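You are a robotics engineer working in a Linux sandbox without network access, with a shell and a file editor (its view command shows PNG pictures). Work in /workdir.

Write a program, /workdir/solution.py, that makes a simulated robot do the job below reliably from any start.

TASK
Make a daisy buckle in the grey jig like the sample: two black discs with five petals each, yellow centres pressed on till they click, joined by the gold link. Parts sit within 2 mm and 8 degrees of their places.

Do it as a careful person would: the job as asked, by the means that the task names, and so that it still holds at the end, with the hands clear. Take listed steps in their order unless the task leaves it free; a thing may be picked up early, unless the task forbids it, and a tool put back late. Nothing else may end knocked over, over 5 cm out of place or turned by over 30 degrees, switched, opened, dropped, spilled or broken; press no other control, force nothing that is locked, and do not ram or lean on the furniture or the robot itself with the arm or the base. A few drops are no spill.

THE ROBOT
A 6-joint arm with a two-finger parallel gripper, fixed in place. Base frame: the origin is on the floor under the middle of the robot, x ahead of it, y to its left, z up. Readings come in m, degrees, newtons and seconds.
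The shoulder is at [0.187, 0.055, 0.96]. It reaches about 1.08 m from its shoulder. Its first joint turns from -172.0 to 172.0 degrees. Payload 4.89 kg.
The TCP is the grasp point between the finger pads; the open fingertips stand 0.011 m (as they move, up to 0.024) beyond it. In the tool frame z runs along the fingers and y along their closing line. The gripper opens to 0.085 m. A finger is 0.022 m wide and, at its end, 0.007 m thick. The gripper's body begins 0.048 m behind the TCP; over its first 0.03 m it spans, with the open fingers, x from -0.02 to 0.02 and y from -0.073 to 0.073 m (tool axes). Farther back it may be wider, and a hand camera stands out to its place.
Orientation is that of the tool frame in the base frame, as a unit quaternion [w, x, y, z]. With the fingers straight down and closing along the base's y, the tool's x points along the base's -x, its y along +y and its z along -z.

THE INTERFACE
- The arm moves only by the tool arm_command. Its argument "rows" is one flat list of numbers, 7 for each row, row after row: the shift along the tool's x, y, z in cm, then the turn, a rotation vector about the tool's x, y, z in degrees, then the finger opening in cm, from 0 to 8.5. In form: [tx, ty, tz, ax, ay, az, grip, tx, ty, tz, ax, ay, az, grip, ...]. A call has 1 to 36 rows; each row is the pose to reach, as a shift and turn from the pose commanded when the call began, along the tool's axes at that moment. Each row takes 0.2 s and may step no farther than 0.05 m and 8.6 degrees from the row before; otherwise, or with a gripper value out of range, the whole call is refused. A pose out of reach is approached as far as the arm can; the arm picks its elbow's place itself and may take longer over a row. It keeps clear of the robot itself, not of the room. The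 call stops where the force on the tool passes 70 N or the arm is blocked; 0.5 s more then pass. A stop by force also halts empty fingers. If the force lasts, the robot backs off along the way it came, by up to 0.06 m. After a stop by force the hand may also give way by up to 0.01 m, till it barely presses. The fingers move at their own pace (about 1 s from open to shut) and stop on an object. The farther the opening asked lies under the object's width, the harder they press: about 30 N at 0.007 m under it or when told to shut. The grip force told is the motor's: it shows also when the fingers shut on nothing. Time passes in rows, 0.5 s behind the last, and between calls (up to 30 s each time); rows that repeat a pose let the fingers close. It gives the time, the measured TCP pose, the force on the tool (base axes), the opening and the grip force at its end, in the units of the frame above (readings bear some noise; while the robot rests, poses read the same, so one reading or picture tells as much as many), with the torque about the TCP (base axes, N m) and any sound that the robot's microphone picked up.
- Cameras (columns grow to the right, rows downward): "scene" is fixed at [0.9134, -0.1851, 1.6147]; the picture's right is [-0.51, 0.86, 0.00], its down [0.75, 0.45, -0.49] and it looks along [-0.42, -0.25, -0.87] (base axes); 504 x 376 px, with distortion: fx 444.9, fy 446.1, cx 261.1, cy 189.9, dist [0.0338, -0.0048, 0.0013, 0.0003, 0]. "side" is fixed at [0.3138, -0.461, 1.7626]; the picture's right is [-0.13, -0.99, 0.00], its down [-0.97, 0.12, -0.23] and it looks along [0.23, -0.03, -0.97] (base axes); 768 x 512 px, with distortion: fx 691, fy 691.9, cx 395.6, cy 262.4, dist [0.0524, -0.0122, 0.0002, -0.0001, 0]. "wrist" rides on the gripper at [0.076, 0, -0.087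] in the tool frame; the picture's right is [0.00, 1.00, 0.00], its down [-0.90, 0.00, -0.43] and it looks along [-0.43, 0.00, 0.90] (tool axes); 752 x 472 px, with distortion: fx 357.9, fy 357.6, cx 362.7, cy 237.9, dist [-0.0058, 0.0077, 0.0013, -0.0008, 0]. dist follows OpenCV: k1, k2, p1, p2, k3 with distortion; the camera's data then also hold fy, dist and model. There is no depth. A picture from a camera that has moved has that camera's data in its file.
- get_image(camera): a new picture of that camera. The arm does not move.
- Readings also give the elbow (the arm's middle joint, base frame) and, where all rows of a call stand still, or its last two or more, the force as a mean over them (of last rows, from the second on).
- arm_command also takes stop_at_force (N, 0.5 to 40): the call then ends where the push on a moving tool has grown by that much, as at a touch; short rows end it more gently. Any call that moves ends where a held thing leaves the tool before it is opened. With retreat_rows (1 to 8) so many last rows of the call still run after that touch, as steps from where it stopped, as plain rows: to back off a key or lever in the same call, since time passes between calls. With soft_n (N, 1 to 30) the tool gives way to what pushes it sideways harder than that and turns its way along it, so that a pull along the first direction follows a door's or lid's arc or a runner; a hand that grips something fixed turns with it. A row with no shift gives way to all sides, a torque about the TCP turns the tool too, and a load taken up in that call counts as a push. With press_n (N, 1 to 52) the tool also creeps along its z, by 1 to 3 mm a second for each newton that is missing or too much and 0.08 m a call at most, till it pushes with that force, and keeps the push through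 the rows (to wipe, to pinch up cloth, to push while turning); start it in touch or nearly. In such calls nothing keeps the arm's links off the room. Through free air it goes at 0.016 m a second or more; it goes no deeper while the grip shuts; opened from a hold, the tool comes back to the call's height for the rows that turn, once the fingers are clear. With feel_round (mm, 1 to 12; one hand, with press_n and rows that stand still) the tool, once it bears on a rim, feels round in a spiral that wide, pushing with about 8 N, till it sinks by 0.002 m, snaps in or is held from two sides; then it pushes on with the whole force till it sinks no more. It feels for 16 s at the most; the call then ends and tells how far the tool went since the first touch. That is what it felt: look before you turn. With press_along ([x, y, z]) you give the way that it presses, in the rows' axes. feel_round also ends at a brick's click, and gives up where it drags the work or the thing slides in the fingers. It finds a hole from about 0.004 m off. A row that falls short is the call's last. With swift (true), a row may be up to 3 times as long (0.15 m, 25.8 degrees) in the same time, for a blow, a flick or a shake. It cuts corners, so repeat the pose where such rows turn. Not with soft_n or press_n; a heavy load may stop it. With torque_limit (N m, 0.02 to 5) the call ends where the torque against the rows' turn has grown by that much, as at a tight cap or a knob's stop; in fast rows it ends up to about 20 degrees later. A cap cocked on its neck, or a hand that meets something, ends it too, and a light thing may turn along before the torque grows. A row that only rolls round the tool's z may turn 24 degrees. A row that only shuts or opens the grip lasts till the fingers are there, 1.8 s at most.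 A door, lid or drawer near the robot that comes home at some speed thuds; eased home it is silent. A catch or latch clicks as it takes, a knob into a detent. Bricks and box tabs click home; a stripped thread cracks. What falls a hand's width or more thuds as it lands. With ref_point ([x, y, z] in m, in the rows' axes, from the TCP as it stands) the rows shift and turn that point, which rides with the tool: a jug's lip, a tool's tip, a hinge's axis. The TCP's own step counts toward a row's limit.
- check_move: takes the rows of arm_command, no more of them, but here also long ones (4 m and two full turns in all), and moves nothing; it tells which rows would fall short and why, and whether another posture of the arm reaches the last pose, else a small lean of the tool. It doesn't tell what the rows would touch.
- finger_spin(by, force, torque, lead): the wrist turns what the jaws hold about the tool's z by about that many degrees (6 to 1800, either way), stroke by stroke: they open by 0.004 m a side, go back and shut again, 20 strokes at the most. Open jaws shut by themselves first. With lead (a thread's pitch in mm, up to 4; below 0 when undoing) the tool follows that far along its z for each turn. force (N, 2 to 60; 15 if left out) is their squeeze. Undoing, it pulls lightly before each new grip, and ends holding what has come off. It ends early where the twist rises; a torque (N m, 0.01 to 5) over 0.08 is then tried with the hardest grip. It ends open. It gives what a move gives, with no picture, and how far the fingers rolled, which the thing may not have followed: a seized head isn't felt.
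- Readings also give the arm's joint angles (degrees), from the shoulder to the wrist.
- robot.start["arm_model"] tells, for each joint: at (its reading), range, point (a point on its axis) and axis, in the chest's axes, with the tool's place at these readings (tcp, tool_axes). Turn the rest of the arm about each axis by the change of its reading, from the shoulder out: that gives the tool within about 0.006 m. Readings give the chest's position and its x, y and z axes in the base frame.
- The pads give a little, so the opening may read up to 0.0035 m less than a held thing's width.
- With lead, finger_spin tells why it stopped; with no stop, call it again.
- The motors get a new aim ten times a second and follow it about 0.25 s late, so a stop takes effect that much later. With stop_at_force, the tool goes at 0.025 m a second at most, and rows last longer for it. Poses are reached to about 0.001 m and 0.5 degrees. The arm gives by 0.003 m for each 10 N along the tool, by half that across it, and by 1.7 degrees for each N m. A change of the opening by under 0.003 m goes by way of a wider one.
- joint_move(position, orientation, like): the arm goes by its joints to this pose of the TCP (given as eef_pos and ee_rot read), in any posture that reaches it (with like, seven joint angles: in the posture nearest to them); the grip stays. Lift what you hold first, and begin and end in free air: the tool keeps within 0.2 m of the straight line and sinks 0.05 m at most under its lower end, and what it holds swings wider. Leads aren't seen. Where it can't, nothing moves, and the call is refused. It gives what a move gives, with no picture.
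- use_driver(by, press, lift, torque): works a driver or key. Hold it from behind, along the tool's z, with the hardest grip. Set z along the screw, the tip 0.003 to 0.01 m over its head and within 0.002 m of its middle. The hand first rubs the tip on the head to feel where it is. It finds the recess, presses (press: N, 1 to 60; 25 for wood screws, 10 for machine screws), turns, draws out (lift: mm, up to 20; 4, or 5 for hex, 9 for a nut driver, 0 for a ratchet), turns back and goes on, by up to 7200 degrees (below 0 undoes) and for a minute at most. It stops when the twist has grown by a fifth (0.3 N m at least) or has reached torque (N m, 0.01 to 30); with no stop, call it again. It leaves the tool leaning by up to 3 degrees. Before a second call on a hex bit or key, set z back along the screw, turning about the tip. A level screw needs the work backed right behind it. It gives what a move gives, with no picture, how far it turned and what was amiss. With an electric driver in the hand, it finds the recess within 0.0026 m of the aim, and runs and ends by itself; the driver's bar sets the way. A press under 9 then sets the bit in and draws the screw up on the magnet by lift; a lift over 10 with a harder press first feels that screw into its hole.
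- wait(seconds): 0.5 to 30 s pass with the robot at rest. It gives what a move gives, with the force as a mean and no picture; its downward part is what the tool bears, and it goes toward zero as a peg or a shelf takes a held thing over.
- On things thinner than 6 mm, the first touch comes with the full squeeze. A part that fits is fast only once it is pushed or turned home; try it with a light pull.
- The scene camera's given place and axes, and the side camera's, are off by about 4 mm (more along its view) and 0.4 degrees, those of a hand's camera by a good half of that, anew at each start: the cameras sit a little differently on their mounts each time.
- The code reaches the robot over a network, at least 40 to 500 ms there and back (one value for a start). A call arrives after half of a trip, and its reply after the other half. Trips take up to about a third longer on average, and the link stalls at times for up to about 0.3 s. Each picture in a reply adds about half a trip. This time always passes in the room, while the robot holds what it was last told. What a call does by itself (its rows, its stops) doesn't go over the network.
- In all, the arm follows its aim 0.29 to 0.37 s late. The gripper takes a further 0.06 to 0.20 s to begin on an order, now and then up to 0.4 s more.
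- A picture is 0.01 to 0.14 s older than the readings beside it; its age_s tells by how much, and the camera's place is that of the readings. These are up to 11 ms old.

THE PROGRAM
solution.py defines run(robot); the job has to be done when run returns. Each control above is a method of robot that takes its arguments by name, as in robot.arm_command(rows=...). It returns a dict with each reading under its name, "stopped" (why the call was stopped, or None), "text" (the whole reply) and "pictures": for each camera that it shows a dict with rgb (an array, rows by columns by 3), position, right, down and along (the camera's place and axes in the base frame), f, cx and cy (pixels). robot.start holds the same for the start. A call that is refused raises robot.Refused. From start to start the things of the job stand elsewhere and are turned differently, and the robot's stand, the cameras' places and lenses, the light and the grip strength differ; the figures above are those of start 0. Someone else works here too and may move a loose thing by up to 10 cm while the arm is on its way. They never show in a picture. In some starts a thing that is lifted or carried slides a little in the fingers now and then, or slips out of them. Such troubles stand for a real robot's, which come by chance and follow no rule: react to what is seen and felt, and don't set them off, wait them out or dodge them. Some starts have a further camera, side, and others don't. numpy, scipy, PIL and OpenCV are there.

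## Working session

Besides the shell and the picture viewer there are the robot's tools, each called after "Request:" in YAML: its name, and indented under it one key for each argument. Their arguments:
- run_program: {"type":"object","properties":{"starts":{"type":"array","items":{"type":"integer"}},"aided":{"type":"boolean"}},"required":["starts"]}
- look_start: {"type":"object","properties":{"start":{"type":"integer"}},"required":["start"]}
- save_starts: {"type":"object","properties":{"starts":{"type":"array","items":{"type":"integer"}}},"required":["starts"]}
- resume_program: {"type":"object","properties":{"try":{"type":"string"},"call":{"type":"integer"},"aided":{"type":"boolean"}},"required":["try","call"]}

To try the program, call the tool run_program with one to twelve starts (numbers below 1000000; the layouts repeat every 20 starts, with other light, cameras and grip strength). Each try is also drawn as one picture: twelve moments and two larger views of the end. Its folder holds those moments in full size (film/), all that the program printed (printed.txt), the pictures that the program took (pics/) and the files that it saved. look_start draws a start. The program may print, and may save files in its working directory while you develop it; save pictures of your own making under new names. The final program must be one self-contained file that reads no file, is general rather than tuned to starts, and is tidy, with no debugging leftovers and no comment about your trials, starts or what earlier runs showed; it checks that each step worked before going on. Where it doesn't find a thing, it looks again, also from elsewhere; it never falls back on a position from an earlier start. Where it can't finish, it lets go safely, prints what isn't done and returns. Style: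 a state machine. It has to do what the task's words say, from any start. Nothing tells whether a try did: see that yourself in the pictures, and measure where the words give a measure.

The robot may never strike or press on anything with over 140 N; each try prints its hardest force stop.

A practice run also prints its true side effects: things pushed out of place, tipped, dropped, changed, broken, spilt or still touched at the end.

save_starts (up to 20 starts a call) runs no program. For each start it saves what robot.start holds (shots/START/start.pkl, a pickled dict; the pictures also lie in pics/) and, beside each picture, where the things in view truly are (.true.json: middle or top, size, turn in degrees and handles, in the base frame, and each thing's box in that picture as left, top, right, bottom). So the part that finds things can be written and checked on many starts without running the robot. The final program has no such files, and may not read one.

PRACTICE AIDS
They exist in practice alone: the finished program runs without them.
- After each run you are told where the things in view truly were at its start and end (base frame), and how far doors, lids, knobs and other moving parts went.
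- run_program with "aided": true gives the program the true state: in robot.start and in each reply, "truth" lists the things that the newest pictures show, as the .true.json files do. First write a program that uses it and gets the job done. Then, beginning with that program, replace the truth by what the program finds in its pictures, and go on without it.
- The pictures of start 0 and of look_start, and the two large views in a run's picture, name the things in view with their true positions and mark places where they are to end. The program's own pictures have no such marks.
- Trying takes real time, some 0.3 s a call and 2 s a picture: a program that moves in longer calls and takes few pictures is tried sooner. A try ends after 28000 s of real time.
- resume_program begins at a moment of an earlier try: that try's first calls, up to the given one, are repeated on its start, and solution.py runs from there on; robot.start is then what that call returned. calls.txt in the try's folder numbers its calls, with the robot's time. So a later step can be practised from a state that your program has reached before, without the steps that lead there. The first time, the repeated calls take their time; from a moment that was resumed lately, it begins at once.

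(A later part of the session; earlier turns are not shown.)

```bash
cd /workdir && cat src/p4_place.py
```

```text
# ---------------------------------------------------------------- the workplace

SUPPLIES_FROM = 80.0     # jars, a glass and other supplies stand this far behind the jig's middle
SAMPLE_FROM = -215.0     # the sample stands on its easel this far to the right of it


@dataclass(eq=False)
class Seat:
    """A part's place in the buckle."""
    kind: Kind
    on: list             # the seats of the discs that bear it
    local: Pose = None
    found: Pose = None   # where the part was last seen sitting
    filled: bool = False
    clicked: bool = False


class Workplace:
    """What is known of the table: jig, tile, seats, loose parts and the clutter round them."""

    def __init__(self, jig):
        self.jig = jig
        self.slabs = [(jig, JIG_HALF, JIG_TOP)]
        self.discs = [Seat(DISC, [], pocket) for pocket in POCKETS]
        self.seats = (self.discs + [Seat(PETAL, [disc], recess) for disc in self.discs for recess in RECESSES]
                      + [Seat(CENTRE, [disc], ON_CENTRE_PIN) for disc in self.discs] + [Seat(LINK, self.discs)])
        self.loose = []
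        self.plan = Plan(jig.p + (0, 80, 0), (280, 520), 4.0)
        self.heights = np.full(self.plan.grid.shape[:2], 130.0, np.float32)
        self.ceilings = []
        # The glass and the brown card cannot be told from the table, so whole zones are kept clear.
        x, y, _ = np.moveaxis(self.plan.grid - jig.p, -1, 0)
        self.zones = TABLE + np.select([x > SUPPLIES_FROM, (x > -135) & (y < SAMPLE_FROM)], [105, 85], 0)

    def find_tile(self, views):
        """Measure the tile anew; it lies loose on the table."""
        rough, _ = Plan(self.jig.p + (0, 150, 0), (260, 330), 3.0).find_slab(views, TILE_HALF, TILE_TOP)
        tile = rough and fit(TILE_EDGES, rough, views, reaches=(6, 4, 2))
        if tile: print("[0] tile", tile.pose.p, tile.pose.yaw, tile.score)  # DBG
        if tile and tile.score > 0.35:
            self.slabs[1:] = [(tile.pose, TILE_HALF, TILE_TOP)]

    def seat_pose(self, seat):
        if seat.kind is DISC:
            return self.jig @ seat.local
        if seat.kind is LINK:
            a, b = (disc.found(ON_TAB_PIN) for disc in seat.on)
            return Pose.level((a + b) / 2, bearing(b - a))
        return seat.on[0].found @ seat.local

    def seated(self):
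        return [Part(seat.kind, seat.found) for seat in self.seats if seat.filled]

    def on_jig(self, points, margin=0.0):
        return np.all(abs(self.jig.inverse()(points)[..., :2]) < np.add(JIG_HALF, margin), axis=-1)

    def on_buckle(self, point):
        return self.floor(point) > TABLE + JIG_TOP

    def floor(self, points, margin=0.0):
        """The height of the table, the tile, the jig or the buckle under the points."""
        boxes, ovals = [(pose.shifted(top * UP), half) for pose, half, top in self.slabs], []
        for part in self.seated() if self.on_jig(points).any() else []:
            *half, top = part.kind.shape.corners.max(0)
            ovals.append((part.pose.shifted((top + 0.3) * UP), half))
            if part.kind is DISC:
                boxes += [(part.pose @ Pose.level(middle, 0), half) for middle, half in DISC_FITTINGS]
        heights = np.full(np.shape(points)[:-1], TABLE)
        for tops, order in ((boxes, np.inf), (ovals, 2)):
            for top, half in tops:
                local = top.inverse()(points)[..., :2] / np.maximum(np.add(half, margin), 0.01)
                heights = np.maximum(heights, top.p[2] * (np.linalg.norm(local, order, axis=-1) < 1))
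        return heights

    def without_seated(self, view, tint):
        """The picture with the seated petals or yellow parts painted dark, so that only strays remain."""
        solids = [part.pose(corners + unit(corners)) for part in self.seated() if part.kind.tint == tint != BLACK
                  for corners in [part.kind.shape.corners]]
        return view.painted(solids, (0.35 * float(self.wood(view)[0]),) * 3) if solids else view

    def wood(self, view):
        points = self.plan.grid[::2, ::2]
        return wood_colour(view, points[self.floor(points, 12) == TABLE][None])

    def shows(self, view, part):
        """Whether the picture has the part's colour where its top should be, and not on the ground round it."""
        kind, middle = part.kind, part.pose.p
        ring = middle + circle(kind.radius + 6)
        ring[:, 2] = self.floor(ring)
        same_ground = (ring[:, 2] == self.floor(middle, -3)) | (kind is DISC)
        around = view.colours(ring[same_ground] if same_ground.sum() > 4 else ring)
        contrast = np.median(np.log(view.colours(part.top())) @ kind.tint) - np.median(np.log(around) @ kind.tint)
        return contrast > LEAST_CONTRAST[kind.tint] and self.is_coloured(view, part)

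    def is_coloured(self, view, part):
        share = has_colour(view.colours(part.top()) / self.wood(view), part.kind.tint).mean()
        return share > (0.85 if part.kind is DISC else 0.6)

    def lies_level(self, part):
        foot = part.pose(part.kind.shape.corners)[:, 2].min()
        return part.score > part.kind.plain and foot < self.floor(part.pose.p) + 1 and not self.on_jig(part.pose.p)

    def among_supplies(self, point):
        return point[0] > self.jig.p[0] + SUPPLIES_FROM + 15

    def in_work_area(self, part):
        """The sample and the spare clay shapes lie outside this area, and the jig's studs are no parts."""
        x, y, _ = part.pose.p - self.jig.p
        stud = min(spacing(part.pose.p, stud) for stud in self.jig(JIG_STUDS)) < 8 and part.score < 0.6
        return -215 < x < 185 and (-400 if part.kind is DISC or x < -135 else SAMPLE_FROM) < y < 530 and not stud

    def search(self, views, plan, height):
        """The things that look like loose parts in these pictures."""
        parts = []
        for tint in (BLACK, WHITE, YELLOW):
            cleared = [self.without_seated(view, tint) for view in views]
            for spot in plan.spots(cleared, tint, height):
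                if tint == BLACK and any(disc.filled and spacing(spot, disc.found.p) < 30 for disc in self.discs):
                    continue
                part = glimpse(cleared, tint, spot, self.floor(spot, -3))
                least = 0.15 if self.on_buckle(part.pose.p) else 0.5 if self.on_jig(part.pose.p) else 0.35
                if part.score > (0.3 if tint == BLACK else least) and self.in_work_area(part):
                    votes = [self.shows(view, part) for view in cleared
                             if view.sees(view.project(part.pose.p + circle(0.8 * part.kind.radius))).all()]
                    if sum(votes) > (0.6 if self.among_supplies(spot) else 0.3) * len(votes):
                        parts.append(part)
        return distinct(sorted(parts, key=lambda part: -part.score))

    def carve(self, view):
        """Lower the bound on the clutter's height wherever the picture sees through to the bare table."""
        colours = (cv2.GaussianBlur(view.rgb, (0, 0), 1.5) + 6) / self.wood(view)
        red, green, blue = np.moveaxis(np.log(colours), -1, 0)
        bare = np.uint8((abs(red - blue) < 0.2) & (abs(green - (red + blue) / 2) < 0.07) & (abs(red + 0.2) < 0.6))
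        for pose, half, top in self.slabs:
            outline = rectangle(half[0] + 2, half[1] + 2)
            cv2.fillConvexPoly(bare, view.outline(pose(stack((outline, 0), (outline, top)))), 1)
        bare = cv2.morphologyEx(bare, cv2.MORPH_OPEN, np.ones((7, 7), np.uint8)) & view.clear
        for z in range(0, 130, 10):
            free = cv2.remap(bare, np.float32(view.project(self.plan.grid + z * UP)), None, cv2.INTER_NEAREST) > 0
            self.heights[free] = np.minimum(self.heights[free], z)

    def map_clutter(self):
        """Turn the carved heights into ceilings that keep the hand off by several margins."""
        table = np.zeros(self.heights.shape, np.uint8)
        cv2.fillConvexPoly(table, cv2.convexHull(cv2.findNonZero(np.uint8(self.heights == 0))), 1)
        heights = self.heights * cv2.erode(table, disk(3), borderValue=0)
        for part in self.loose + self.seated():
            if part.sure or not self.among_supplies(part.pose.p):
                heights[np.linalg.norm((self.plan.grid - part.pose.p)[..., :2], axis=-1) < part.kind.radius + 12] = 0
        heights = cv2.morphologyEx(heights, cv2.MORPH_OPEN, disk(1))
        self.ceilings = [(weight, TABLE + cv2.dilate(heights, disk(cells))) for weight, cells in
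                         ((1.0, 1), (0.15, 4), (0.02, 10))]
        self.ceilings += [(0.03, self.zones), (0.15, cv2.erode(np.float32(self.zones), disk(6)))]

    def clutter_cost(self, points):
        cells = self.plan.cells(points)
        return sum(weight * np.clip((ceiling[cells] - points[:, 2]) / 10, 0, 1).sum()
                   for weight, ceiling in self.ceilings)

    def is_clear(self, points):
        return np.all(points[:, 2] > self.zones[self.plan.cells(points)]) and self.clutter_cost(points) < 0.5

    def crowding(self, points, part):
        """How many of the points run into loose parts other than this one."""
        count = 0
        for other in self.loose:
            if not same_thing(part, other):
                frame = Pose.level(other.pose.p, other.pose.yaw).inverse()
                local = frame(points) / (abs(frame(other.pose(other.kind.shape.corners))).max(0) + 4.0)
                count += np.sum((np.hypot(local[:, 0], local[:, 1]) < 1) & (local[:, 2] < 1))
        return count

    def room(self, part):
        """For each cell of the plan, how far the table round it is bare, but for this part."""
        points = self.plan.grid
        taken = (self.heights > 0) | (self.floor(points) > TABLE)
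        for other in [part] + self.loose:
            near = np.linalg.norm((points - other.pose.p)[..., :2], axis=-1) < other.kind.radius + 12
            taken = taken & ~(near & (self.floor(points) == TABLE)) if other is part else taken | near
        return self.plan.cell * cv2.distanceTransform(np.uint8(~taken), cv2.DIST_L2, 5)

    def free_spots(self, part):
        """Points before the jig and the tile that have room for the part and the fingers, and how much room."""
        points = self.plan.grid[::4, ::4]
        x, y, _ = np.moveaxis(points - self.jig.p, -1, 0)
        room = np.where((x < 20) & (y > -140) & (y < 440), self.room(part)[::4, ::4], 0)
        free = room >= min(part.kind.radius + 40, 0.8 * room.max())
        return points[free], room[free]


def disk(radius):
    return cv2.getStructuringElement(cv2.MORPH_ELLIPSE, (2 * radius + 1,) * 2)


def same_thing(a, b):
    return a.kind.tint == b.kind.tint and spacing(a.pose.p, b.pose.p) < max(a.kind.radius, b.kind.radius) + 2


def distinct(parts):
    return [part for i, part in enumerate(parts) if not any(same_thing(part, other) for other in parts[:i])]


# ---------------------------------------------------------------- planning grasps

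@dataclass
class Grasp:
    part: Part
    hand: Pose       # the tool as it takes hold
    held: Pose       # the part in the tool's frame
    yaw: float
    lean: float
    width: float
    opening: float
    cost: float
    shut: float = 0.0       # the opening to which the fingers are told to close


@dataclass
class Transfer:
    grasp: Grasp
    target: Pose         # the part as it is let go
    seat: Seat = None    # None where the part is set down on the table
    swings: tuple = ()   # the hand's orientations by which the part is rolled over on the spot

    @property
    def release(self):
        return self.target @ self.grasp.held.inverse()


ROLL = 65.0      # a part let go with the hand leaning this far falls on to its next face
BANK = 7.0       # the fingers' closing line slopes this much along a petal that lies on its tapering side
HOVER = 9.0      # from this height a part is lowered on to the table


class Planner:
    """Chooses how to take hold of a part and where to bring it."""

    def __init__(self, arm, place):
        self.arm, self.place = arm, place
        self.random = np.random.default_rng(0)
        self.failures = 0      # since the last success; the more, the more varied are the grasps that are tried

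    def whim(self):
        return self.failures * self.random.random()

    def workable(self, hand):
        return self.arm.reaches(hand, hand.shifted(25 * UP))

    def grasp(self, part, yaw, lean, ahead, tips, play=10.0, bank=0.0):
        """The grasp whose pads' middle lies ahead of the part's along yaw, with the tips that high over its foot."""
        R = hand_down(yaw, lean) @ rot("x", bank)
        corners = part.pose(part.kind.shape.corners)
        across = (corners - part.pose.p) @ R[:, 1]
        width, middle = np.ptp(across), part.pose.p + R[:, 1] * (across.max() + across.min()) / 2
        contacts = corners[across > across.max() - 0.3], corners[across < across.min() + 0.3]
        hand = Pose(at_height(middle + ahead * heading(yaw), 0) - finger_reach(width) * R[:, 2], R)
        ends = hand(np.vstack([fingertips(width), fingertips(width + play)]))
        lowest = np.maximum(self.place.floor(ends, 1.5) + min(tips, 0.8), corners[:, 2].min() + tips)
        hand = hand.shifted((lowest - ends[:, 2]).max() * UP)
        end = hand(finger_reach(width) * UP)
        off_middle = (sum(contact.mean(0) for contact in contacts) / 2 - end) @ heading(yaw)
        bite = min(contact[:, 2].max() for contact in contacts) - end[2] + off_middle * np.tan(np.radians(lean))
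        points = hand(hand_points(width + play))
        cost = (self.place.clutter_cost(points) + 3 * self.place.crowding(points, part) + abs(lean) / 10
                + 2 * max(0, 3 - bite) ** 2 + 25 * max(0, 2.2 - bite) + 5 * max(0, abs(off_middle) - 8)
                + (10 - play) / 3 + 1.5 * self.whim())
        held = hand.inverse() @ part.pose
        return Grasp(part, hand, held, yaw, lean, width, width + play, cost)

    def seating_grasps(self, part):
        """The grasps with which the fingers fit between the part's neighbours in the buckle."""
        kind, leans = part.kind, (0, -7, 7, -14, 14)
        if kind is PETAL:
            ways = [(turned, lean, ahead) for turned, ahead in ((0, 7.5), (180, -7.5)) for lean in leans]
        elif kind is LINK:
            ways = [(turned, lean, 0) for turned in (0, 180) for lean in leans]
        elif kind is CENTRE:
            ways = [(turned, 0, 0) for turned in range(0, 360, 30)]
        else:
            ways = [(side + turned, lean, ahead) for side in (0, 180) for turned in (0, 22, -22, 44, -44)
                    for lean, ahead in ((0, 0), (-8, 5), (-15, 7))]
        grasps = [self.grasp(part, part.pose.yaw + turned, lean, ahead, kind.tips) for turned, lean, ahead in ways]
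        for grasp in grasps:
            in_view = grasp.held.R[0, 0] * {PETAL: -1, DISC: 1}.get(kind, 0)
            grasp.cost += 0.8 * (in_view < 0)
        return grasps

    def moving_grasps(self, part):
        """Grasps that serve to bring the part to a better place."""
        is_round = part.kind is DISC or part.kind is CENTRE and part.lie != "side"
        grasps = []
        for turned in range(0, 360, 15):
            if part.kind is DISC and abs(heading(turned)[0]) < 0.7:
                continue
            askew = 0 if is_round else abs(wrap(4 * turned)) / 4
            for lean, ahead, play in product((0, -12, -24), (0, 5, -5, 8, -8), (10, 5)):
                grasp = self.grasp(part, part.pose.yaw + turned, lean, ahead, 1.5, play)
                lengthwise = part.kind is PETAL and grasp.width > 15
                grasp.cost += askew / 6 + abs(ahead) / 20 + lengthwise * (8 if part.lie == "side" else 2)
                grasps.append(grasp)
        return grasps

    def rolling_grasps(self, part):
        """Grasps at the pads' front edge, about whose closing line the part can be tipped towards upright."""
        if part.lie == "flipped":
            grasps = [self.grasp(part, part.pose.yaw + turned, -9, -7, 0.8)
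                      for turned in (range(0, 360, 30) if part.kind is CENTRE else (90, -90))]
        else:
            yaw = bearing(-part.pose.R[:, 2])
            bank = -BANK * (part.kind is PETAL) * round(heading(yaw + 90) @ part.pose.R[:, 0])
            grasps = [self.grasp(part, yaw, 0, -7, 0.5, 7, bank)]
        if part.kind is PETAL and part.lie != "end":
            for grasp in grasps:
                grasp.shut = grasp.width - 4.5      # held by its ends, a petal shoots out of a hard grip
        return grasps

    def best(self, grasps):
        return next((grasp for grasp in sorted(grasps, key=lambda g: g.cost) if self.workable(grasp.hand)), None)

    def seating(self, part, seats):
        spins = {CENTRE: range(0, 360, 30), LINK: (0, 180)}.get(part.kind, (0,))
        options = []
        for grasp in self.seating_grasps(part):
            for seat, spin in product(seats, spins) if self.workable(grasp.hand) else ():
                transfer = Transfer(grasp, self.place.seat_pose(seat) @ Pose.level(0 * UP, spin), seat)
                hand = transfer.release
                cost = (grasp.cost + self.place.clutter_cost(hand(hand_points(grasp.width + 4))) + 0.3 * hand.R[0, 0]
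                        + np.linalg.norm(turn_between(hand.R, grasp.hand.R)) / 600 + self.whim() / 2)
                options.append((cost, transfer))
        options.sort(key=lambda option: option[0])
        return next((transfer for _, transfer in options if self.workable(transfer.release)), None)

    def hindrance(self, hand, grasp):
        """The cost of what is in the way of the hand at this pose."""
        points = hand(hand_points(grasp.opening))
        return (self.place.clutter_cost(points) + 3 * self.place.crowding(points, grasp.part)
                + 3 * np.sum(points[:, 2] < self.place.floor(points, 5) - 1))

    def resting(self, grasp, spot, R):
        """The hand in the orientation R, with the part over the spot and touching the table."""
        corners = np.vstack([grasp.held(grasp.part.kind.shape.corners), fingertips(grasp.width)])
        return Pose(at_height(spot - R @ grasp.held.p, TABLE - (corners @ R[2]).min()), R)

    def rolling(self, part):
        """Tip the part over where it lies, after turning it to where the hand has room to lean."""
        if self.place.room(part)[self.place.plan.cells(part.pose.p)] < 28:
            return None
        grasps = self.rolling_grasps(part)
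        options = []
        for grasp, turned in product(grasps, range(-150, 151, 30) if len(grasps) < 3 else (0,)):
            swings = rot("z", turned) @ grasp.hand.R, hand_down(grasp.yaw + turned, ROLL)
            way = [grasp.hand.shifted(HOVER * UP)]
            for R in swings:
                way += way[-1].swung(R, grasp.held.p, 25)
            hand = self.resting(grasp, part.pose.p, swings[-1])
            cost = grasp.cost + max(self.hindrance(pose, grasp) for pose in way + [hand]) + abs(turned) / 90
            options.append((cost, [grasp.hand, *way, hand, hand.shifted(50 * UP)],
                            Transfer(replace(grasp, cost=cost), hand @ grasp.held, swings=swings)))
        options.sort(key=lambda option: option[0])
        return next((transfer for _, way, transfer in options if self.arm.reaches(*way)), None)

    def setting_down(self, grasp):
        """Bring the part to a free spot of the table."""
        spots, rooms = self.place.free_spots(grasp.part)
        shoulder = self.arm.kinematics.points[0]
        awkward = [spacing(spot, grasp.hand.p) / 100 + abs(spacing(spot, shoulder) - 620) / 60 + max(0, 65 - room) / 12
                   + self.place.clutter_cost(spot + circle(70) + 60 * UP) for spot, room in zip(spots, rooms)]
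        options = []
        for i, turned in product(np.argsort(awkward)[:40], range(0, 360, 30)):
            hand = self.resting(grasp, spots[i], rot("z", turned) @ grasp.hand.R)
            options.append((awkward[i] + self.hindrance(hand, grasp) + self.random.random(), hand))
        options.sort(key=lambda option: option[0])
        return next((Transfer(grasp, hand @ grasp.held) for _, hand in options if self.workable(hand)), None)

    def plan(self, part, seats):
        """Seat the part if it can be done at once; else roll it or bring it to a better place first."""
        transfer = None
        if part.level and part.lie != "upright":
            transfer = self.rolling(part)
        elif part.level and seats:
            transfer = self.seating(part, seats)
        if transfer is None or transfer.grasp.cost > 7 + self.failures:
            grasp = self.best(self.moving_grasps(part))
            if grasp and (transfer is None or grasp.cost + 5 < transfer.grasp.cost):
                transfer = self.setting_down(grasp) or transfer
        if transfer is None:
            raise Setback(f"a {part.kind.name} lies where the hand cannot take it")
        return transfer
```

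```bash
cd /workdir && cat src/p3_parts.py; cat dev/lib.py; cat dev/brief.py
```

```text
# ---------------------------------------------------------------- the parts

def stack(*layers):
    """Corners of a solid from (outline, z) layers."""
    return np.vstack([np.c_[np.asarray(outline)[:, :2], np.full(len(outline), z)] for outline, z in layers])


def circle(radius):
    return arc((0, 0), radius, 0, count=36)[0]


def hole(middle, radius, z):
    points, outward = arc(middle, radius, z, count=16)
    return points, -outward


class DiscShape(Solid):
    """A disc and its tab, which points along x."""

    def __init__(self, lowest=-4.0):
        super().__init__(stack((circle(29), lowest), (circle(29), 4.0)),
                         Drawing(lines([(30.5, -7), (40, -7), (40, 7), (30.5, 7)], 0.4, 1.5, closed=False)))

    def silhouette(self, pose, view, count):
        points, normals = super().silhouette(pose, view, 3 * count // 2)
        rim = (points[:, 0] < 0) | (abs(points[:, 1]) > 8.5)
        return points[rim], normals[rim]


def petal_shape(lowest=-5.0):
    half = np.array([(-8.8, 1.5), (-5, 3.6), (-0.3, 5.3), (4, 5.9), (7.4, 4.5), (9.2, 1.8)])
    outline = 0.99 * np.vstack([half * [1, -1], half[::-1]])
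    return Solid(stack((outline, lowest), (outline, 3.2), (0.65 * outline, 4.9)))


@dataclass(eq=False)
class Kind:
    """A kind of part. Its frame sits half its height up; a petal's x points to its round end."""
    name: str
    shape: Solid
    height: float
    radius: float
    tint: tuple      # weights of log red, green and blue under which it outshines its surroundings
    rests: dict      # the ways in which it may lie, each with its orientations
    tips: float      # how high over its foot the fingertips have to stay for it to be seated
    entry: float     # how high over its seat it rests if it misses the recess or the pin
    sunk: float      # how high over its seat it is at most once it has found it
    plain: float     # the match of its outline, from straight above, that shows it to lie on level ground
    channels: tuple = (1, 1, 1)     # how much red, green and blue count for its outline


UPRIGHT, FLIPPED, ON_SIDE, ON_END = [np.eye(3)], [rot("x", 180)], [rot("x", 90)], [rot("y", 89)]
BLACK, WHITE, YELLOW = (-1, 0, 0), (0, 0, 1), (0.7, 0.3, -1)
LEAST_CONTRAST = {BLACK: 0.55, WHITE: 0.13, YELLOW: 0.5}

DISC = Kind("disc", DiscShape(), 8.0, 29.0, BLACK, {"upright": UPRIGHT}, 4.2, 3.0, 0.9, 0.7)
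PETAL = Kind("petal", petal_shape(), 10.0, 9.0, WHITE,
             {"upright": UPRIGHT, "flipped": FLIPPED, "end": ON_END,
              "side": [rot("y", -20) @ rot("x", roll) for roll in (90, -90)]}, 3.5, 2.5, 0.9, 0.79)
CENTRE = Kind("centre", Solid(stack((circle(6.4), -6), (circle(6.4), 3.3), (circle(4.2), 5.9))), 12.0, 6.5, YELLOW,
              {"upright": UPRIGHT, "flipped": FLIPPED, "side": ON_SIDE},
              6.0, 5.0, 3.9, 0.6, (0.7, 0.7, 1.4))
LINK = Kind("link", Solid(stack((rectangle(12.9, 6.4), -4.5), (rectangle(12.9, 6.4), 4.3)),
                          Drawing(hole((8, 0), 3, 4.3), hole((-8, 0), 3, 4.3))), 9.0, 13.0, YELLOW,
            {"upright": UPRIGHT, "side": ON_SIDE, "end": ON_END}, 2.0, 8.0, 2.3, 0.62)
KINDS = DISC, PETAL, CENTRE, LINK

JIG_HALF = (85.0, 42.0)
JIG_TOP = 11.0
POCKET_AT = 43.0
JIG_EDGES = Drawing(lines(rectangle(*JIG_HALF), JIG_TOP, 5),
                    arc((POCKET_AT, 0), 29.7, JIG_TOP, -160, 160), arc((-POCKET_AT, 0), 29.7, JIG_TOP, 20, 340))
JIG_STUDS = np.array([(0, 32, JIG_TOP), (0, -32, JIG_TOP)])
TILE_HALF = (100.0, 82.5)
TILE_TOP = 6.0
TILE_EDGES = Drawing(lines(rectangle(*TILE_HALF), TILE_TOP, 6))

# The discs' places in the jig's frame, and the other parts' places in the frame of their disc.
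POCKETS = [Pose.level((POCKET_AT, 0, 12), 180), Pose.level((-POCKET_AT, 0, 12), 0)]
RECESSES = [Pose.level(16.8 * heading(angle) + 7.2 * UP, angle) for angle in (180, 108, -108, 36, -36)]
ON_CENTRE_PIN = Pose.level(11.2 * UP, 0)
ON_TAB_PIN = np.array([35.0, 0.0, 5.2])
# A disc's tab and pins: the middle of the top, and half the length and width.
DISC_FITTINGS = [((34.5, 0, 0.7), (6, 7)), ((35, 0, 8.7), (1.5, 1.5)), ((0, 0, 10.2), (1.5, 1.5))]
SUNK_SHAPES = {DISC: DiscShape(lowest=-1.0), PETAL: petal_shape(lowest=-3.0)}


# ---------------------------------------------------------------- finding things

@dataclass(eq=False)
class Part:
    kind: Kind
    pose: Pose
    lie: str = "upright"
    score: float = 0.0
    sure: bool = False      # whether its kind is known from a close look
    level: bool = False     # whether it is known to lie on level ground

    def top(self):
        """A ring of points on its upper side."""
        return self.pose.p + circle({DISC: 17, CENTRE: 4.4}.get(self.kind, 2.5)) + 0.4 * self.kind.height * UP


def hole_evidence(view, pose, middle):
    inside, around = (view.colours(pose(circle(radius) + middle))[:, 0].mean() for radius in (1.2, 4.6))
    return float(np.clip((np.log(around / inside) - 0.25) / 0.15, -1, 1))


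def mark_evidence(view, part):
    """From -1 to 1: whether a petal's groove or another part's holes show where the pose has them."""
    pose = part.pose
    if part.kind is PETAL and view.faces(pose.p, pose.R[:, 2]):
        across = np.arange(-3, 3.1, 0.5)
        grid = np.array([(x, y, 4.3) for y in across for x in range(-3, 7)])
        profile = np.log(view.colours(pose(grid)).sum(1)).reshape(len(across), -1).mean(1)
        depth = ((profile[:-8] + profile[8:]) / 2 - profile[4:-4]).max()
        return float(np.clip((depth - 0.016) / 0.012, -1, 1))
    if part.kind is CENTRE and view.faces(pose.p, -pose.R[:, 2]):
        return hole_evidence(view, pose, (0, 0, -6))
    if part.kind is LINK and view.faces(pose.p, pose.R[:, 2]):
        return min(hole_evidence(view, pose, (x, 0, 4.3)) for x in (-8, 8))
    return 0.0


def match_outline(view, kind, point, floor, within, lies, yaw_step):
    """For each way of lying, the pose near the point whose outline best matches the picture."""
    middle = np.round(view.project(at_height(point, floor + kind.height / 2)))
    scale = view.focal[0] / np.linalg.norm(view.camera.p - at_height(point, floor))
    slack = int(np.ceil(within * scale))
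    half = slack + int(2.2 * (kind.radius + 4) * scale)
    grid = middle + np.stack(np.meshgrid(*[np.arange(-half, half + 1)] * 2), -1)
    tint = cv2.GaussianBlur(np.log(view.sample(grid)) @ np.float32(kind.tint), (0, 0), 1.0)
    slope_y, slope_x = np.gradient(tint) * view.sees(grid)
    shifts = np.stack(np.meshgrid(*[np.arange(-slack, slack + 1, 1 + slack // 16)] * 2), -1).reshape(-1, 2)

    def match(lie, R):
        pose = kind.shape.resting(point, R, floor)
        points, normals = kind.shape.edges(pose, view, 28)
        pixels = np.round(view.project(pose(points)) - middle).astype(int) + half
        x, y = np.moveaxis(np.clip(pixels + shifts[:, None], 0, 2 * half), -1, 0)
        fall = -(slope_x[y, x] * normals[:, 0] + slope_y[y, x] * normals[:, 1])
        scores = (fall / (abs(fall) + 0.04)).mean(1)
        place = view.locate(view.project(pose.p) + shifts[scores.argmax()], pose.p[2])
        return Part(kind, Pose(place, R), lie, float(scores.max()))

    return [max((match(lie, rot("z", yaw) @ R) for yaw in range(0, 360, yaw_step)), key=lambda part: part.score)
            for lie in lies for R in kind.rests[lie]]


def best_guess(guesses, views):
    """Fit each guess to the pictures and take the one that they bear out best."""
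    parts = []
    for guess in guesses:
        found = fit(guess.kind.shape, guess.pose, views, reaches=(4, 3, 2, 1.5), channels=guess.kind.channels)
        parts.append(Part(guess.kind, found.pose, guess.lie, found.score * min(1, found.seen / 0.6)))
    return max(parts, key=lambda part: part.score + 0.04 * (part.lie == "upright")
               + 0.3 * np.clip(sum(mark_evidence(view, part) for view in views), -1, 1))


def side_turns(kind):
    """The turns about the vertical after which a part on its side looks much the same from above."""
    return range(0, 360, 90 if kind is CENTRE else 180)


def look_alikes(part):
    """The poses that a rough look from above does not tell from the part's own."""
    if part.kind is DISC:
        return [Part(DISC, Pose.level(part.pose.p + lift * UP, part.pose.yaw + turned))
                for lift in (0, 4, 8, 12) for turned in (0, -4, 4)]
    if part.lie in ("upright", "flipped"):
        return [part]
    return [Part(part.kind, Pose(part.pose.p, rot("z", part.pose.yaw + turned) @ R), part.lie)
            for turned in side_turns(part.kind) for R in part.kind.rests[part.lie]]


def identify(view, tint, point, floor):
    """The part of this tint near the point, and the way it lies, from a picture taken straight above it."""
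    guesses = [guess for kind in KINDS if kind.tint == tint
               for guess in match_outline(view, kind, point, floor(point), 13, kind.rests, 6 if kind is DISC else 15)]
    for guess in guesses:
        height = guess.kind.shape.resting(guess.pose.p, guess.pose.R, floor(guess.pose.p)).p[2]
        guess.pose = Pose(view.locate(view.project(guess.pose.p), height), guess.pose.R)
    return best_guess([alike for guess in guesses for alike in look_alikes(guess)], [view])


def find_top(part, from_above, from_sides):
    """Which way round a part lies on its side. Where a petal has its dome is plain from above."""
    ways = [way for way in look_alikes(part) if part.kind is not PETAL or way.pose.R[:, 2] @ part.pose.R[:, 2] > 0]
    return best_guess([best_guess(ways, [from_above] + from_sides)], [from_above])


def wood_colour(view, points):
    """The colour of the table top, which most of the points have to lie on."""
    pixels = view.project(points)
    colours = view.sample(pixels)[view.sees(pixels)]
    if len(colours) < 50:
        return np.ones(3, np.float32)
    colours = colours[colours[:, 0] > 0.5 * np.percentile(colours[:, 0], 90)]
    warm = warmth(colours)
    return np.median(colours[abs(warm - np.sort(warm)[int(0.65 * len(warm))]) < 0.08], axis=0)


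def has_colour(colours, tint):
    """Which of the colours, taken relative to the wood's, are of the tint."""
    if tint == BLACK:
        return colours[..., 0] < 0.5
    if tint == YELLOW:
        return (warmth(colours) > 0.2) & (colours[..., 0] > 0.35)
    return (warmth(colours) < -0.15) & (colours[..., 2] > 0.75)


class Plan:
    """A level grid on the table, on which pictures are laid over one another."""

    def __init__(self, middle, half, cell):
        self.cell = cell
        x, y = np.meshgrid(*[np.arange(-h, h + cell / 2, cell) for h in half])
        self.grid = at_height(middle, TABLE) + np.stack([x, y, 0 * x], -1)

    def cells(self, points):
        """Row and column indices of the cells nearest to the points."""
        index = np.round((np.asarray(points) - self.grid[0, 0]) / self.cell).astype(int)
        return np.clip(index[..., 1], 0, len(self.grid) - 1), np.clip(index[..., 0], 0, self.grid.shape[1] - 1)

    def layers(self, views, height, feature):
        """A feature of the colours, which are taken relative to the wood's: one masked layer a picture."""
        layers = []
        for view in views:
            pixels = view.project(self.grid + height * UP)
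            colours = view.sample(pixels) / wood_colour(view, self.grid[::3, ::3])
            layers.append(np.ma.array(feature(colours), mask=~view.sees(pixels)))
        return np.ma.stack(layers)

    def blur(self, image, size):
        return cv2.GaussianBlur(np.float32(image), (0, 0), size / self.cell)

    def find_slab(self, views, half, top):
        """The pose of the grey rectangle of this size, and how clearly it shows."""
        grey = self.layers(views, top, lambda c: warmth(c) < -0.2).mean(0).filled(0)
        grey *= self.layers(views, top, lambda c: c[..., 0] > 0.35).mean(0).filled(0)
        size = int((np.hypot(*half) + 15) / self.cell)
        x, y = np.meshgrid(*[self.cell * np.arange(-size, size + 1)] * 2)
        best = None, 0.0
        for yaw in range(0, 180, 3):
            c, s, _ = heading(yaw)
            outside = np.maximum(abs(c * x + s * y) - half[0], abs(c * y - s * x) - half[1])
            inner, ring = outside < 0, (outside > 3) & (outside < 12)
            match = cv2.filter2D(np.float32(grey), -1, np.float32(inner / inner.sum() - ring / ring.sum()))
            _, peak, _, (i, j) = cv2.minMaxLoc(match)
            if peak > best[1]:
                best = Pose.level(self.grid[j, i], yaw), peak
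        return best

    def spots(self, views, tint, height):
        """Where a patch of the tint and of about a part's size is bounded on all sides."""
        radii = np.arange(*((22, 34) if tint == BLACK else (4.5, 13)), self.cell) / self.cell
        size = int(radii[-1]) + 1

        def enclosure(colours):
            slope_y, slope_x = np.gradient(self.blur(np.log(colours) @ np.float32(tint), 1.0), self.cell)
            falls = []
            for x, y, _ in map(heading, range(0, 360, 20)):
                spoke = np.zeros((2 * size + 1,) * 2, np.uint8)
                spoke[np.round(size + y * radii).astype(int), np.round(size + x * radii).astype(int)] = 1
                falls.append(np.maximum(cv2.dilate(np.float32(-x * slope_x - y * slope_y), spoke), 0))
            weakest = np.sort(falls, axis=0)[:12]
            return self.blur((weakest / (weakest + 0.03)).mean(0), 1.5)

        strength = np.float32(self.layers(views, height, enclosure).max(0).filled(0))
        peaks = (strength == cv2.dilate(strength, np.ones((2 * size + 1,) * 2, np.uint8))) & (strength > 0.55)
        return self.grid[peaks][np.argsort(-strength[peaks])][:40]


def glimpse(views, tint, spot, floor):
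    """What the nearest of some pictures from afar suggests to lie at the spot."""
    kinds = [kind for kind in KINDS if kind.tint == tint]
    around = at_height(spot, floor + 5) + 1.2 * circle(kinds[-1].radius)[::3]
    view = min(views, key=lambda view: spacing(view.camera.p, spot) - 1000 * view.sees(view.project(around)).mean())
    return max((match_outline(view, kind, spot, floor, 9, ["upright"], 20)[0] for kind in kinds),
               key=lambda part: part.score + 0.3 * mark_evidence(view, part))
import sys,glob,json,pickle,os,time
import cv2,numpy as np
from vw import mont,crop
SRC=''.join(open(f).read() for f in sorted(glob.glob('/workdir/src/p*.py')))
exec(compile(SRC,'SRC','exec'))
open('/tmp/SRC.py','w').write(SRC)
def dataset(pat='01[56]_start*'):
    return sorted(glob.glob('/workdir/runs/'+pat),key=lambda d:int(d.split('start')[-1]))
def entries(d):
    L=json.load(open(d+'/log.json'))
    for n,e in enumerate(L): e['file']=f'{d}/d{n:03d}.png'; e['n']=n
    return L
def view(e,mount=None):
    return View(dict(e['pic'],rgb=cv2.imread(e['file'])[...,::-1].copy()),mount,e['width'])
def label(im,s,col=(255,0,0),at=(3,12),sc=0.4):
    im=np.ascontiguousarray(im); cv2.putText(im,str(s),at,0,sc,col,1); return im
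def u8(im): return np.clip(im,0,255).astype(np.uint8)
def overlay(v,model,pose,s=3,size=None,gamma=0.8):
    P,n=model.edges(pose,v); uv=v.project(pose(P)); c=np.round((uv.min(0)+uv.max(0))/2)
    w,h=size if size else (np.ptp(uv,axis=0)+20).astype(int)
    im=crop(u8(v.rgb),*c,int(w),int(h),s,gamma)
    for q,m,ok in zip((uv-c+[w/2,h/2])*s-0.5,n,v.sees(uv)): cv2.line(im,tuple(np.round(q).astype(int)),tuple(np.round(q+2*m).astype(int)),(255,0,0) if ok else (0,0,255),1)
    return im
def bias(L): return np.mean([1000*np.array(e['pic']['position'])-np.array(e['p'])-np.array(e['R'])@CAMERA_AT for e in L[:10]],0)
def mkview(e,mount,b):
    return View(dict(e['pic'],position=np.array(e['pic']['position'])-b/1000,rgb=cv2.imread(e['file'])[...,::-1].copy()),mount,e['width'])
NAMES={'white petal':PETAL,'black buckle disc':DISC,'gold link':LINK,'yellow daisy centre':CENTRE}
np.set_printoptions(precision=2,suppress=True,linewidth=170)
def setup(d):
    m,b,jp,jy,tp,ty=pickle.load(open('/workdir/dev/mounts.pkl','rb'))[d]
    J,T=Pose.level(jp,jy),Pose.level(tp,ty)
    def ground(p):
        for P,h,t in ((J,JIG_HALF,11),(T,TILE_HALF,6)):
            if np.all(abs(P.inverse()(p)[:2])<h): return 750+t
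        return 750
    return entries(d),m,b,J,T,ground
def truths(L):
    T={}
    for e in L[:10]:
        for t in e['truth']:
            if t['name'] in NAMES: T[t['name'],tuple(t['centre'])]=t
    return list(T.values())
def tpos(t):
    return 1000*np.array(t['centre'])-(5.5*heading(t['yaw'])+3*UP if 'disc' in t['name'] else 0)
def runviews(d):
    V=json.load(open(f'/workdir/runs/{d}/views.json'))
    fs=[f for f in sorted(glob.glob(f'/workdir/runs/{d}/pics/*_wrist.png'),key=lambda f:int(os.path.basename(f).split('_')[0])) if not os.path.basename(f).startswith('000_')]
    for e,f in zip(V,fs): e['file']=f
    return V
def rview(e,mount=None):
    return View(dict(e['pic'],rgb=cv2.imread(e['file'])[...,::-1].copy()),np.array(e['mount'] if mount is None else mount),e['width'])
def runplace(d):
    import re
    t=open(f'/workdir/runs/{d}/printed.txt').read()
    f=lambda w:[float(x) for x in re.findall(r'-?\d+\.?\d*',re.findall(r'\] '+w+r' (\[.*)',t)[-1])]
    j,ti=f('jig'),f('tile')
    W=Workplace(Pose.level(j[:3],j[3])); W.slabs.append((Pose.level(ti[:3],ti[3]),TILE_HALF,TILE_TOP))
    return W,np.array(j[5:11])
KN={k.name:k for k in KINDS}
def rpart(q): return Part(KN[q['kind']],Pose(np.array(q['p']),np.array(q['R'])))
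import sys,re,glob
# compact log: one line per inspection;  usage: brief.py RUN [all]
def brief(run):
    out=[];cur='';last=''
    num=lambda s:[float(x) for x in re.findall(r'-?\d+\.?\d*',s)]
    for l in open(f'{run}/printed.txt'):
        l=l.rstrip()
        m=re.match(r'\[(\d+)\] (.*)',l); n,b=(m.group(1),m.group(2)) if m else ('',l)
        w=b.split()
        if b.startswith('inspect'):
            out.append(cur); v=num(b[b.index('['):]); cur=f'{n}: {w[2][0]} {w[3][:4]} {w[4]} ({v[0]:.0f},{v[1]:.0f})y{v[3]:.0f}'+('' if w[1]=='True' else ' NOSHOW'); last=''
        elif b.startswith('again'):
            v=num(b[b.index('['):]); s=f' >{w[3]} y{v[3]:.0f} m'
            cur+=('' if s==last else s)+f'{v[4]:+.0f}'; last=s
        elif b.startswith('plan'): cur+=f' | {w[1]} l{w[3]} c{float(w[5]):.0f} w{float(w[7]):.0f}'
        elif b.startswith('pre '): cur+=f' pre {w[9]}/{w[4]}'
        elif b.startswith('grip'): cur+=' g'+w[1][:-1]
        elif b.startswith('hand'): v=num(b); cur+=f' hand {v[1]:.1f},{v[2]:.1f},{v[4]:.0f} s{v[6]:.2f} feel'
        elif b.startswith('feel'): cur+=f' {num(b[b.index(" to "):])[2]:.1f}'
        elif b.startswith('Setback'): cur+=' !!'+b[8:58]
        elif b.startswith('STATE survey'): cur+=' SURVEY'
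        elif b.startswith('press'): cur+=' press '+w[1]+b[-9:]
        elif '!!' in b: cur+=' '+' '.join(x for x in w if '!!' in x)
        elif b.startswith('stray'): v=num(b); cur+=f' [stray {w[1][0]} {v[0]:.2f} {v[1]:.0f},{v[2]:.0f}]'
        elif b.startswith(('DROP','jig','END','Not done','Traceback')): cur+=' ['+b[:60]+']'
    out.append(cur)
    return out
def plain(l): return re.match(r'\d+: . upri \S+ \S+ \| seat l\S+ c[0-4] \S+ pre \S+ g\S+ hand \S+ s\S+ feel( \S+){1,4}( press \S+)?$',l) and '!!' not in l
for run in sorted(glob.glob(f'/workdir/runs/{sys.argv[1]}*')):
    out=brief(run); print('==',run.split('/')[-1],len(out))
    print('\n'.join(l for l in out if len(sys.argv)>2 or not (plain(l) or l.startswith(' [jig') and len(l)<66)))
```

```bash
cd /workdir && diff <(sed -n '/def grasp(self/,/return Grasp/p' src_old3/p4_place.py) <(sed -n '/def grasp(self/,/return Grasp/p' src/p4_place.py); diff <(sed -n '/def grasp(self/,/return Grasp/p' sol_021.py) <(sed -n '/def grasp(self/,/return Grasp/p' src/p4_place.py); ls dev; python3 dev/brief.py 022_start167 | cut -c1-260; python3 dev/brief.py 022_start160 | cut -c1-220 | head -30
```

```text
7c7
<         contact = corners[across > across.max() - 0.3].mean(0) + corners[across < across.min() + 0.3].mean(0)
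---
>         contacts = corners[across > across.max() - 0.3], corners[across < across.min() + 0.3]
13,14c13,14
<         off_middle = (contact / 2 - end) @ heading(yaw)
<         bite = part.pose.p[2] + 3.2 - end[2] + off_middle * np.tan(np.radians(lean))
---
>         off_middle = (sum(contact.mean(0) for contact in contacts) / 2 - end) @ heading(yaw)
>         bite = min(contact[:, 2].max() for contact in contacts) - end[2] + off_middle * np.tan(np.radians(lean))
17,18c17,18
<                 + 2 * max(0, 3 - bite) ** 2 + 5 * max(0, abs(off_middle) - 8) + (10 - play) / 3
<                 + 1.5 * self.failures * self.random.random())
---
>                 + 2 * max(0, 3 - bite) ** 2 + 25 * max(0, 2.2 - bite) + 5 * max(0, abs(off_middle) - 8)
>                 + (10 - play) / 3 + 1.5 * self.whim())
7c7
<         contact = corners[across > across.max() - 0.3].mean(0) + corners[across < across.min() + 0.3].mean(0)
---
>         contacts = corners[across > across.max() - 0.3], corners[across < across.min() + 0.3]
13,14c13,14
<         off_middle = (contact / 2 - end) @ heading(yaw)
<         bite = part.pose.p[2] + 3.2 - end[2] + off_middle * np.tan(np.radians(lean))
---
>         off_middle = (sum(contact.mean(0) for contact in contacts) / 2 - end) @ heading(yaw)
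>         bite = min(contact[:, 2].max() for contact in contacts) - end[2] + off_middle * np.tan(np.radians(lean))
17,18c17,18
<                 + 2 * max(0, 3 - bite) ** 2 + 5 * max(0, abs(off_middle) - 8) + (10 - play) / 3
<                 + 1.5 * self.whim())
---
>                 + 2 * max(0, 3 - bite) ** 2 + 25 * max(0, 2.2 - bite) + 5 * max(0, abs(off_middle) - 8)
>                 + (10 - play) / 3 + 1.5 * self.whim())
ba.py
base.py
brief.py
c1.py
cam.py
drop.py
e1.py
e2.py
e3.py
e4.py
e5.py
e6.py
e7.py
e8.py
e9.py
geo.py
hook.py
kin.py
lib.py
mounts.pkl
t_black.py
t_feel.py
t_glare.py
t_identify.py
t_plan.py
t_reid.py
t_show.py
t_shows.py
t_sits.py
t_stray.py
t_survey.py
t_top.py
vw.py
== 022_start167 30
17: d upri 0.97 (-14,-156)y-71 | down l-12 c1 w58 pre 0.88/0.52 g57.9
27: p upri 0.95 (-153,211)y-166 | seat l0 c0 w12 pre 0.60/0.36 g12.1 hand 0.6,0.4,0 s0.91 feel -0.4 [stray p 0.51 -12,7]
31: p end 0.59 (0,3)y-88 NOSHOW
36: p upri 0.96 (-154,336)y25 | seat l0 c0 w12 pre 0.58/0.37 g11.9 hand -0.1,0.1,1 s0.93 feel -0.3 [stray p 0.50 -12,6]
40: p end 0.55 (1,3)y-89 NOSHOW
41: p upri 0.95 (-90,282)y-3 | seat l0 c0 w12 pre 0.56/0.27 g12.0 hand -0.4,0.0,1 s0.95 feel -0.5 [stray p 0.50 -13,8]
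45: p end 0.59 (-0,4)y94 NOSHOW
46: p upri 0.93 (-38,286)y6 | seat l-7 c1 w12 pre 0.43/0.32 g12.3 [DROP petal [ 31.96 -42.89  39.7 ]] !! the petal is not between the fingers SURVEY
60: p upri 0.95 (11,338)y3 | seat l-7 c1 w12 pre 0.52/0.05 g12.2 [DROP petal [ 18.9  -40.93  37.01]] !! the petal is not between the fingers SURVEY
70: p upri 0.93 (14,289)y8 | seat l0 c1 w12 pre 0.70/0.40 g12.1 hand -0.3,-0.1,0 s0.90 feel 2.8 2.2 2.5 2.5 2.5 2.2 1.7 2.5 -0.0
78: p end 0.67 (99,-77)y-79 | down l-24 c7 w12 pre 0.42/0.39 g0.0 !! the fingers did not get hold of the petal SURVEY
88: p end 0.86 (101,-76)y92 | down l-24 c9 w12 pre 0.43/0.41 g0.1 !! the fingers did not get hold of the petal SURVEY
98: p end 0.56 (105,-78)y-15 SURVEY
108: p end 0.52 (105,-78)y-14 SURVEY
118: p side 0.62 (110,-78)y2 SURVEY
127: p side 0.63 (110,-78)y2 SURVEY
136: p side 0.65 (110,-78)y1 | down l-24 c53 w16 !! the hand came down on something SURVEY
146: p end 0.55 (106,-78)y-13 SURVEY
156: p end 0.66 (107,-79)y-3 | down l-24 c17 w13 !! the hand came down on something SURVEY
165: p side 0.64 (110,-78)y2 SURVEY
174: p end 0.58 (105,-78)y-15 SURVEY
184: p end 0.57 (105,-78)y-14 SURVEY
194: p side 0.62 (110,-78)y2 [Not done: 2 x petal, 2 x centre, 1 x link] [END setbacks 6 transfers 17 pictures 194]
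== 022_start160 66
14: d upri 0.97 (-101,-122)y-16 | seat l0 c0 w58 pre 0.92/0.50 g57.9 hand 0.6,0.0,3 s0.55 feel 4.4 3.2 3.3 3.3 4.9 4.2 4.6 4.5 3.9 4.3 4.3 3.9 1.5 1.7 4.4 4.5 5.1 2.9 2.9 1.5 3.8 !! the disc does not go into its place !!
26: d upri 0.95 (-107,-80)y76 | seat l0 c0 w58 pre 0.87/0.52 g57.7 [DROP disc [-1.82 53.62 36.8 ]] !! the disc is not between the fingers SURVEY [stray d 0.68 -1,54]
37: d upri 0.94 (-2,54)y-94 | down l0 c0 w58 pre 0.84/0.17 g58.1
41: p side 0.52 (-33,80)y-0 NOSHOW
58: p upri 0.97 (59,230)y91 | seat l0 c5 w12 pre 0.58/0.19 g12.0 hand 0.2,-0.2,-1 s0.90 feel 2.0 1.4 -0.2
62: p upri 0.96 (-50,192)y90 | seat l0 c0 w12 pre 0.64/0.47 g12.1 [DROP petal [ 14.04 -50.23  36.89]] !! the petal is not between the fingers SURVEY [stray p 0.79 26,-51]
73: p upri 0.95 (25,-50)y-28 | down l0 c1 w12 pre 0.87/0.45 g11.9
93: p upri 0.94 (-130,166)y32 | seat l0 c0 w12 pre 0.57/0.48 g11.8 [DROP petal [-0.2  61.38 46.19]] !! the petal is not between the fingers SURVEY
104: p upri 0.97 (-103,-88)y-28 | seat l0 c1 w12 pre 0.82/0.77 g12.0 hand 0.4,-0.3,-9 s0.85 feel !! the petal has slid in the fingers
111: p upri 0.95 (34,93)y-166 | down l-24 c8 w18 pre 0.55/0.52 g18.3
113: p upri 0.92 (-104,56)y44 | seat l0 c0 w12 pre 0.62/0.38 g12.2 [DROP petal [-7.67 29.18 36.69]] !! the petal is not between the fingers SURVEY [stray p 0.54 -22,-3]
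124: p side 0.78 (-22,-4)y-38 | down l0 c0 w10 pre 0.87/0.71 g9.8
132: p side 0.87 (-104,56)y-7 >0.87 y-7 m+0+1 | down l0 c0 w10 pre 0.81/0.33 g10.3
136: p side 0.85 (-103,56)y-7 >0.85 y-8 m+0+1 | down l0 c0 w10 pre 0.83/0.16 g10.0
140: p side 0.83 (-104,57)y143 >0.82 y143 m+0+1 | down l0 c0 w10 pre 0.83/0.86 g9.8
144: p side 0.87 (-104,56)y53 >0.87 y53 m+0+1 | down l0 c0 w10 pre 0.86/0.32 g9.8
148: p side 0.86 (-104,56)y-158 >0.84 y22 m+1+0 | down l0 c0 w10 pre 0.85/0.38 g9.8
152: p side 0.85 (-104,56)y143 >0.85 y143 m+0+1 | down l0 c0 w10 pre 0.86/0.42 g10.1
156: p side 0.85 (-104,56)y175 >0.86 y175 m+0+1 | down l0 c0 w10 pre 0.84/0.52 g9.9
160: p side 0.86 (-104,56)y54 >0.86 y54 m+0+1 | down l0 c0 w10 pre 0.83/0.17 g10.0
164: p side 0.86 (-104,56)y-95 >0.85 y-96 m+0+1 | down l0 c0 w10 pre 0.83/0.41 g9.9
168: p side 0.88 (-120,56)y-65 >0.88 y-65 m+0+1 | down l0 c0 w10 pre 0.85/0.23 g10.1
172: p side 0.87 (-120,56)y-96 >0.87 y-96 m+0+1 | down l0 c0 w10 pre 0.86/0.49 g10.0
176: p side 0.83 (-119,56)y145 >0.83 y144 m+0+1 | down l0 c0 w10 pre 0.87/0.55 g10.0
180: p side 0.86 (-104,56)y85 >0.87 y85 m+0+1 | down l0 c0 w10 pre 0.83/0.14 g10.2
184: p side 0.87 (-103,55)y-4 >0.87 y-4 m+0+1 | down l0 c0 w10 pre 0.79/0.47 g10.1
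188: p side 0.87 (-104,56)y86 >0.87 y85 m+0+1 | down l0 c0 w10 pre 0.85/0.17 g10.0
192: p side 0.87 (-103,56)y56 >0.87 y56 m+0+1 | down l0 c0 w10 pre 0.85/0.11 g10.2
196: p side 0.84 (-104,56)y177 >0.83 y177 m+0+1 | down l0 c0 w10 pre 0.84/0.74 g10.1
```

```bash
cd /workdir && cat dev/t_plan.py | head -40; cat dev/t_show.py; ls shots | head; ls runs/022_start160 | head
```

```text
import sys; sys.path.insert(0,'/workdir/dev')
from lib import *
from collections import Counter
class Rb: Refused=KeyError
debug=lambda *a:None
for d in dataset():
    L,m,b,J,T,ground=setup(d); V=[mkview(e,m,b) for e in L if e['name'] in('survey','jig')]
    r=Rb(); r.start=pickle.load(open(f"/workdir/shots/{d.split('start')[-1]}/start.pkl",'rb')); r.start.setdefault('stopped',None); r.start.setdefault('pictures',{})
    job=Job(r); A=job.arm
    W=job.place=Workplace(J,T)
    parts=[]
    for e in L:
        if e['name']!='inspect': continue
        q=identify(mkview(e,m,b),NAMES[e['t']['name']].tint,tpos(e['t']),W.floor)
        if q.score<0.5 or any(same_thing(q,o) for o in parts): continue
        q.level=q.score>q.kind.plain
        parts.append(q)
    W.loose=list(parts)
    for v in V: W.carve(v)
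    W.map_clutter(); PL=Planner(A,W); out=[]; t0=time.time()
    job.travel=lambda pose:setattr(job,'at',pose); job.view=lambda:1; C=Counter()
    def ld(p,w):
        A.width=w; job.look_down(p); cam=job.at(CAMERA_AT)
        C[(round(spacing(cam,p)),round(cam[2]-p[2]),round(np.degrees(np.arcsin(job.at.R[2,0]))),round(wrap(bearing(-job.at.R[:,0])-job.outward(p))))]+=1
    for q in parts: ld(q.pose.p,68 if q.kind is DISC else 22)
    for s in W.discs: ld(W.seat_pose(s).p,16); ld(W.seat_pose(s).p,66)
    for k in KINDS:
        for q in [q for q in parts if q.kind is k]:
            W.loose.remove(q)
            for it in range(5):
                seats=[s for s in W.seats if s.kind is k and not s.filled]
                if not seats: break
                try: tr=PL.plan(q,seats)
                except Setback as e: out.append(f'FAIL {k.name} {q.lie}'); break
                g=tr.grasp
                if tr.seat:
                    tr.seat.filled=True; tr.seat.found=tr.target
                    if g.cost>2.5 or g.lean: out.append(f'{k.name[0]} c{g.cost:.1f} l{g.lean}')
                    break
                lean=65 if tr.swings else 0
import sys; sys.path.insert(0,'/workdir/dev')
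from lib import *
# t_show.py  RUN:n:x:y:size ...   crops round a point (relative to the jig)
ims=[]
for a in sys.argv[1:]:
    d,n,x,y,size=a.split(':'); d=glob.glob(f'/workdir/runs/{d[:3]}_start{d[3:]}')[0].split('/')[-1]
    V=runviews(d); place,m=runplace(d); v=rview(V[int(n)-1]); size=int(size)
    im=crop(u8(v.rgb),*np.round(v.project(place.jig.p+(float(x),float(y),10))),size,size,1,0.7)
    ims.append(label(cv2.resize(im,(260,260),interpolation=cv2.INTER_CUBIC),f'{d[-3:]} {n} {V[int(n)-1]["state"]}'))
ims+=[0*ims[0]]*(-len(ims)%5 if len(ims)>5 else 0)
cv2.imwrite('v/a.png',np.vstack([np.hstack(ims[i:i+5]) for i in range(0,len(ims),5)])[...,::-1])
0
1
10
11
12
13
14
15
16
17
calls.txt
crops.png
film
film.png
pics
printed.txt
solution.py
views.json
```

```bash
cd /workdir && python3 dev/t_show.py 022167:78:105:-78:120 022167:88:105:-78:120 022167:98:105:-78:120 022167:118:105:-78:120 022167:31:0:0:160 2>&1 | tail -5
```

```text
(no output)
```

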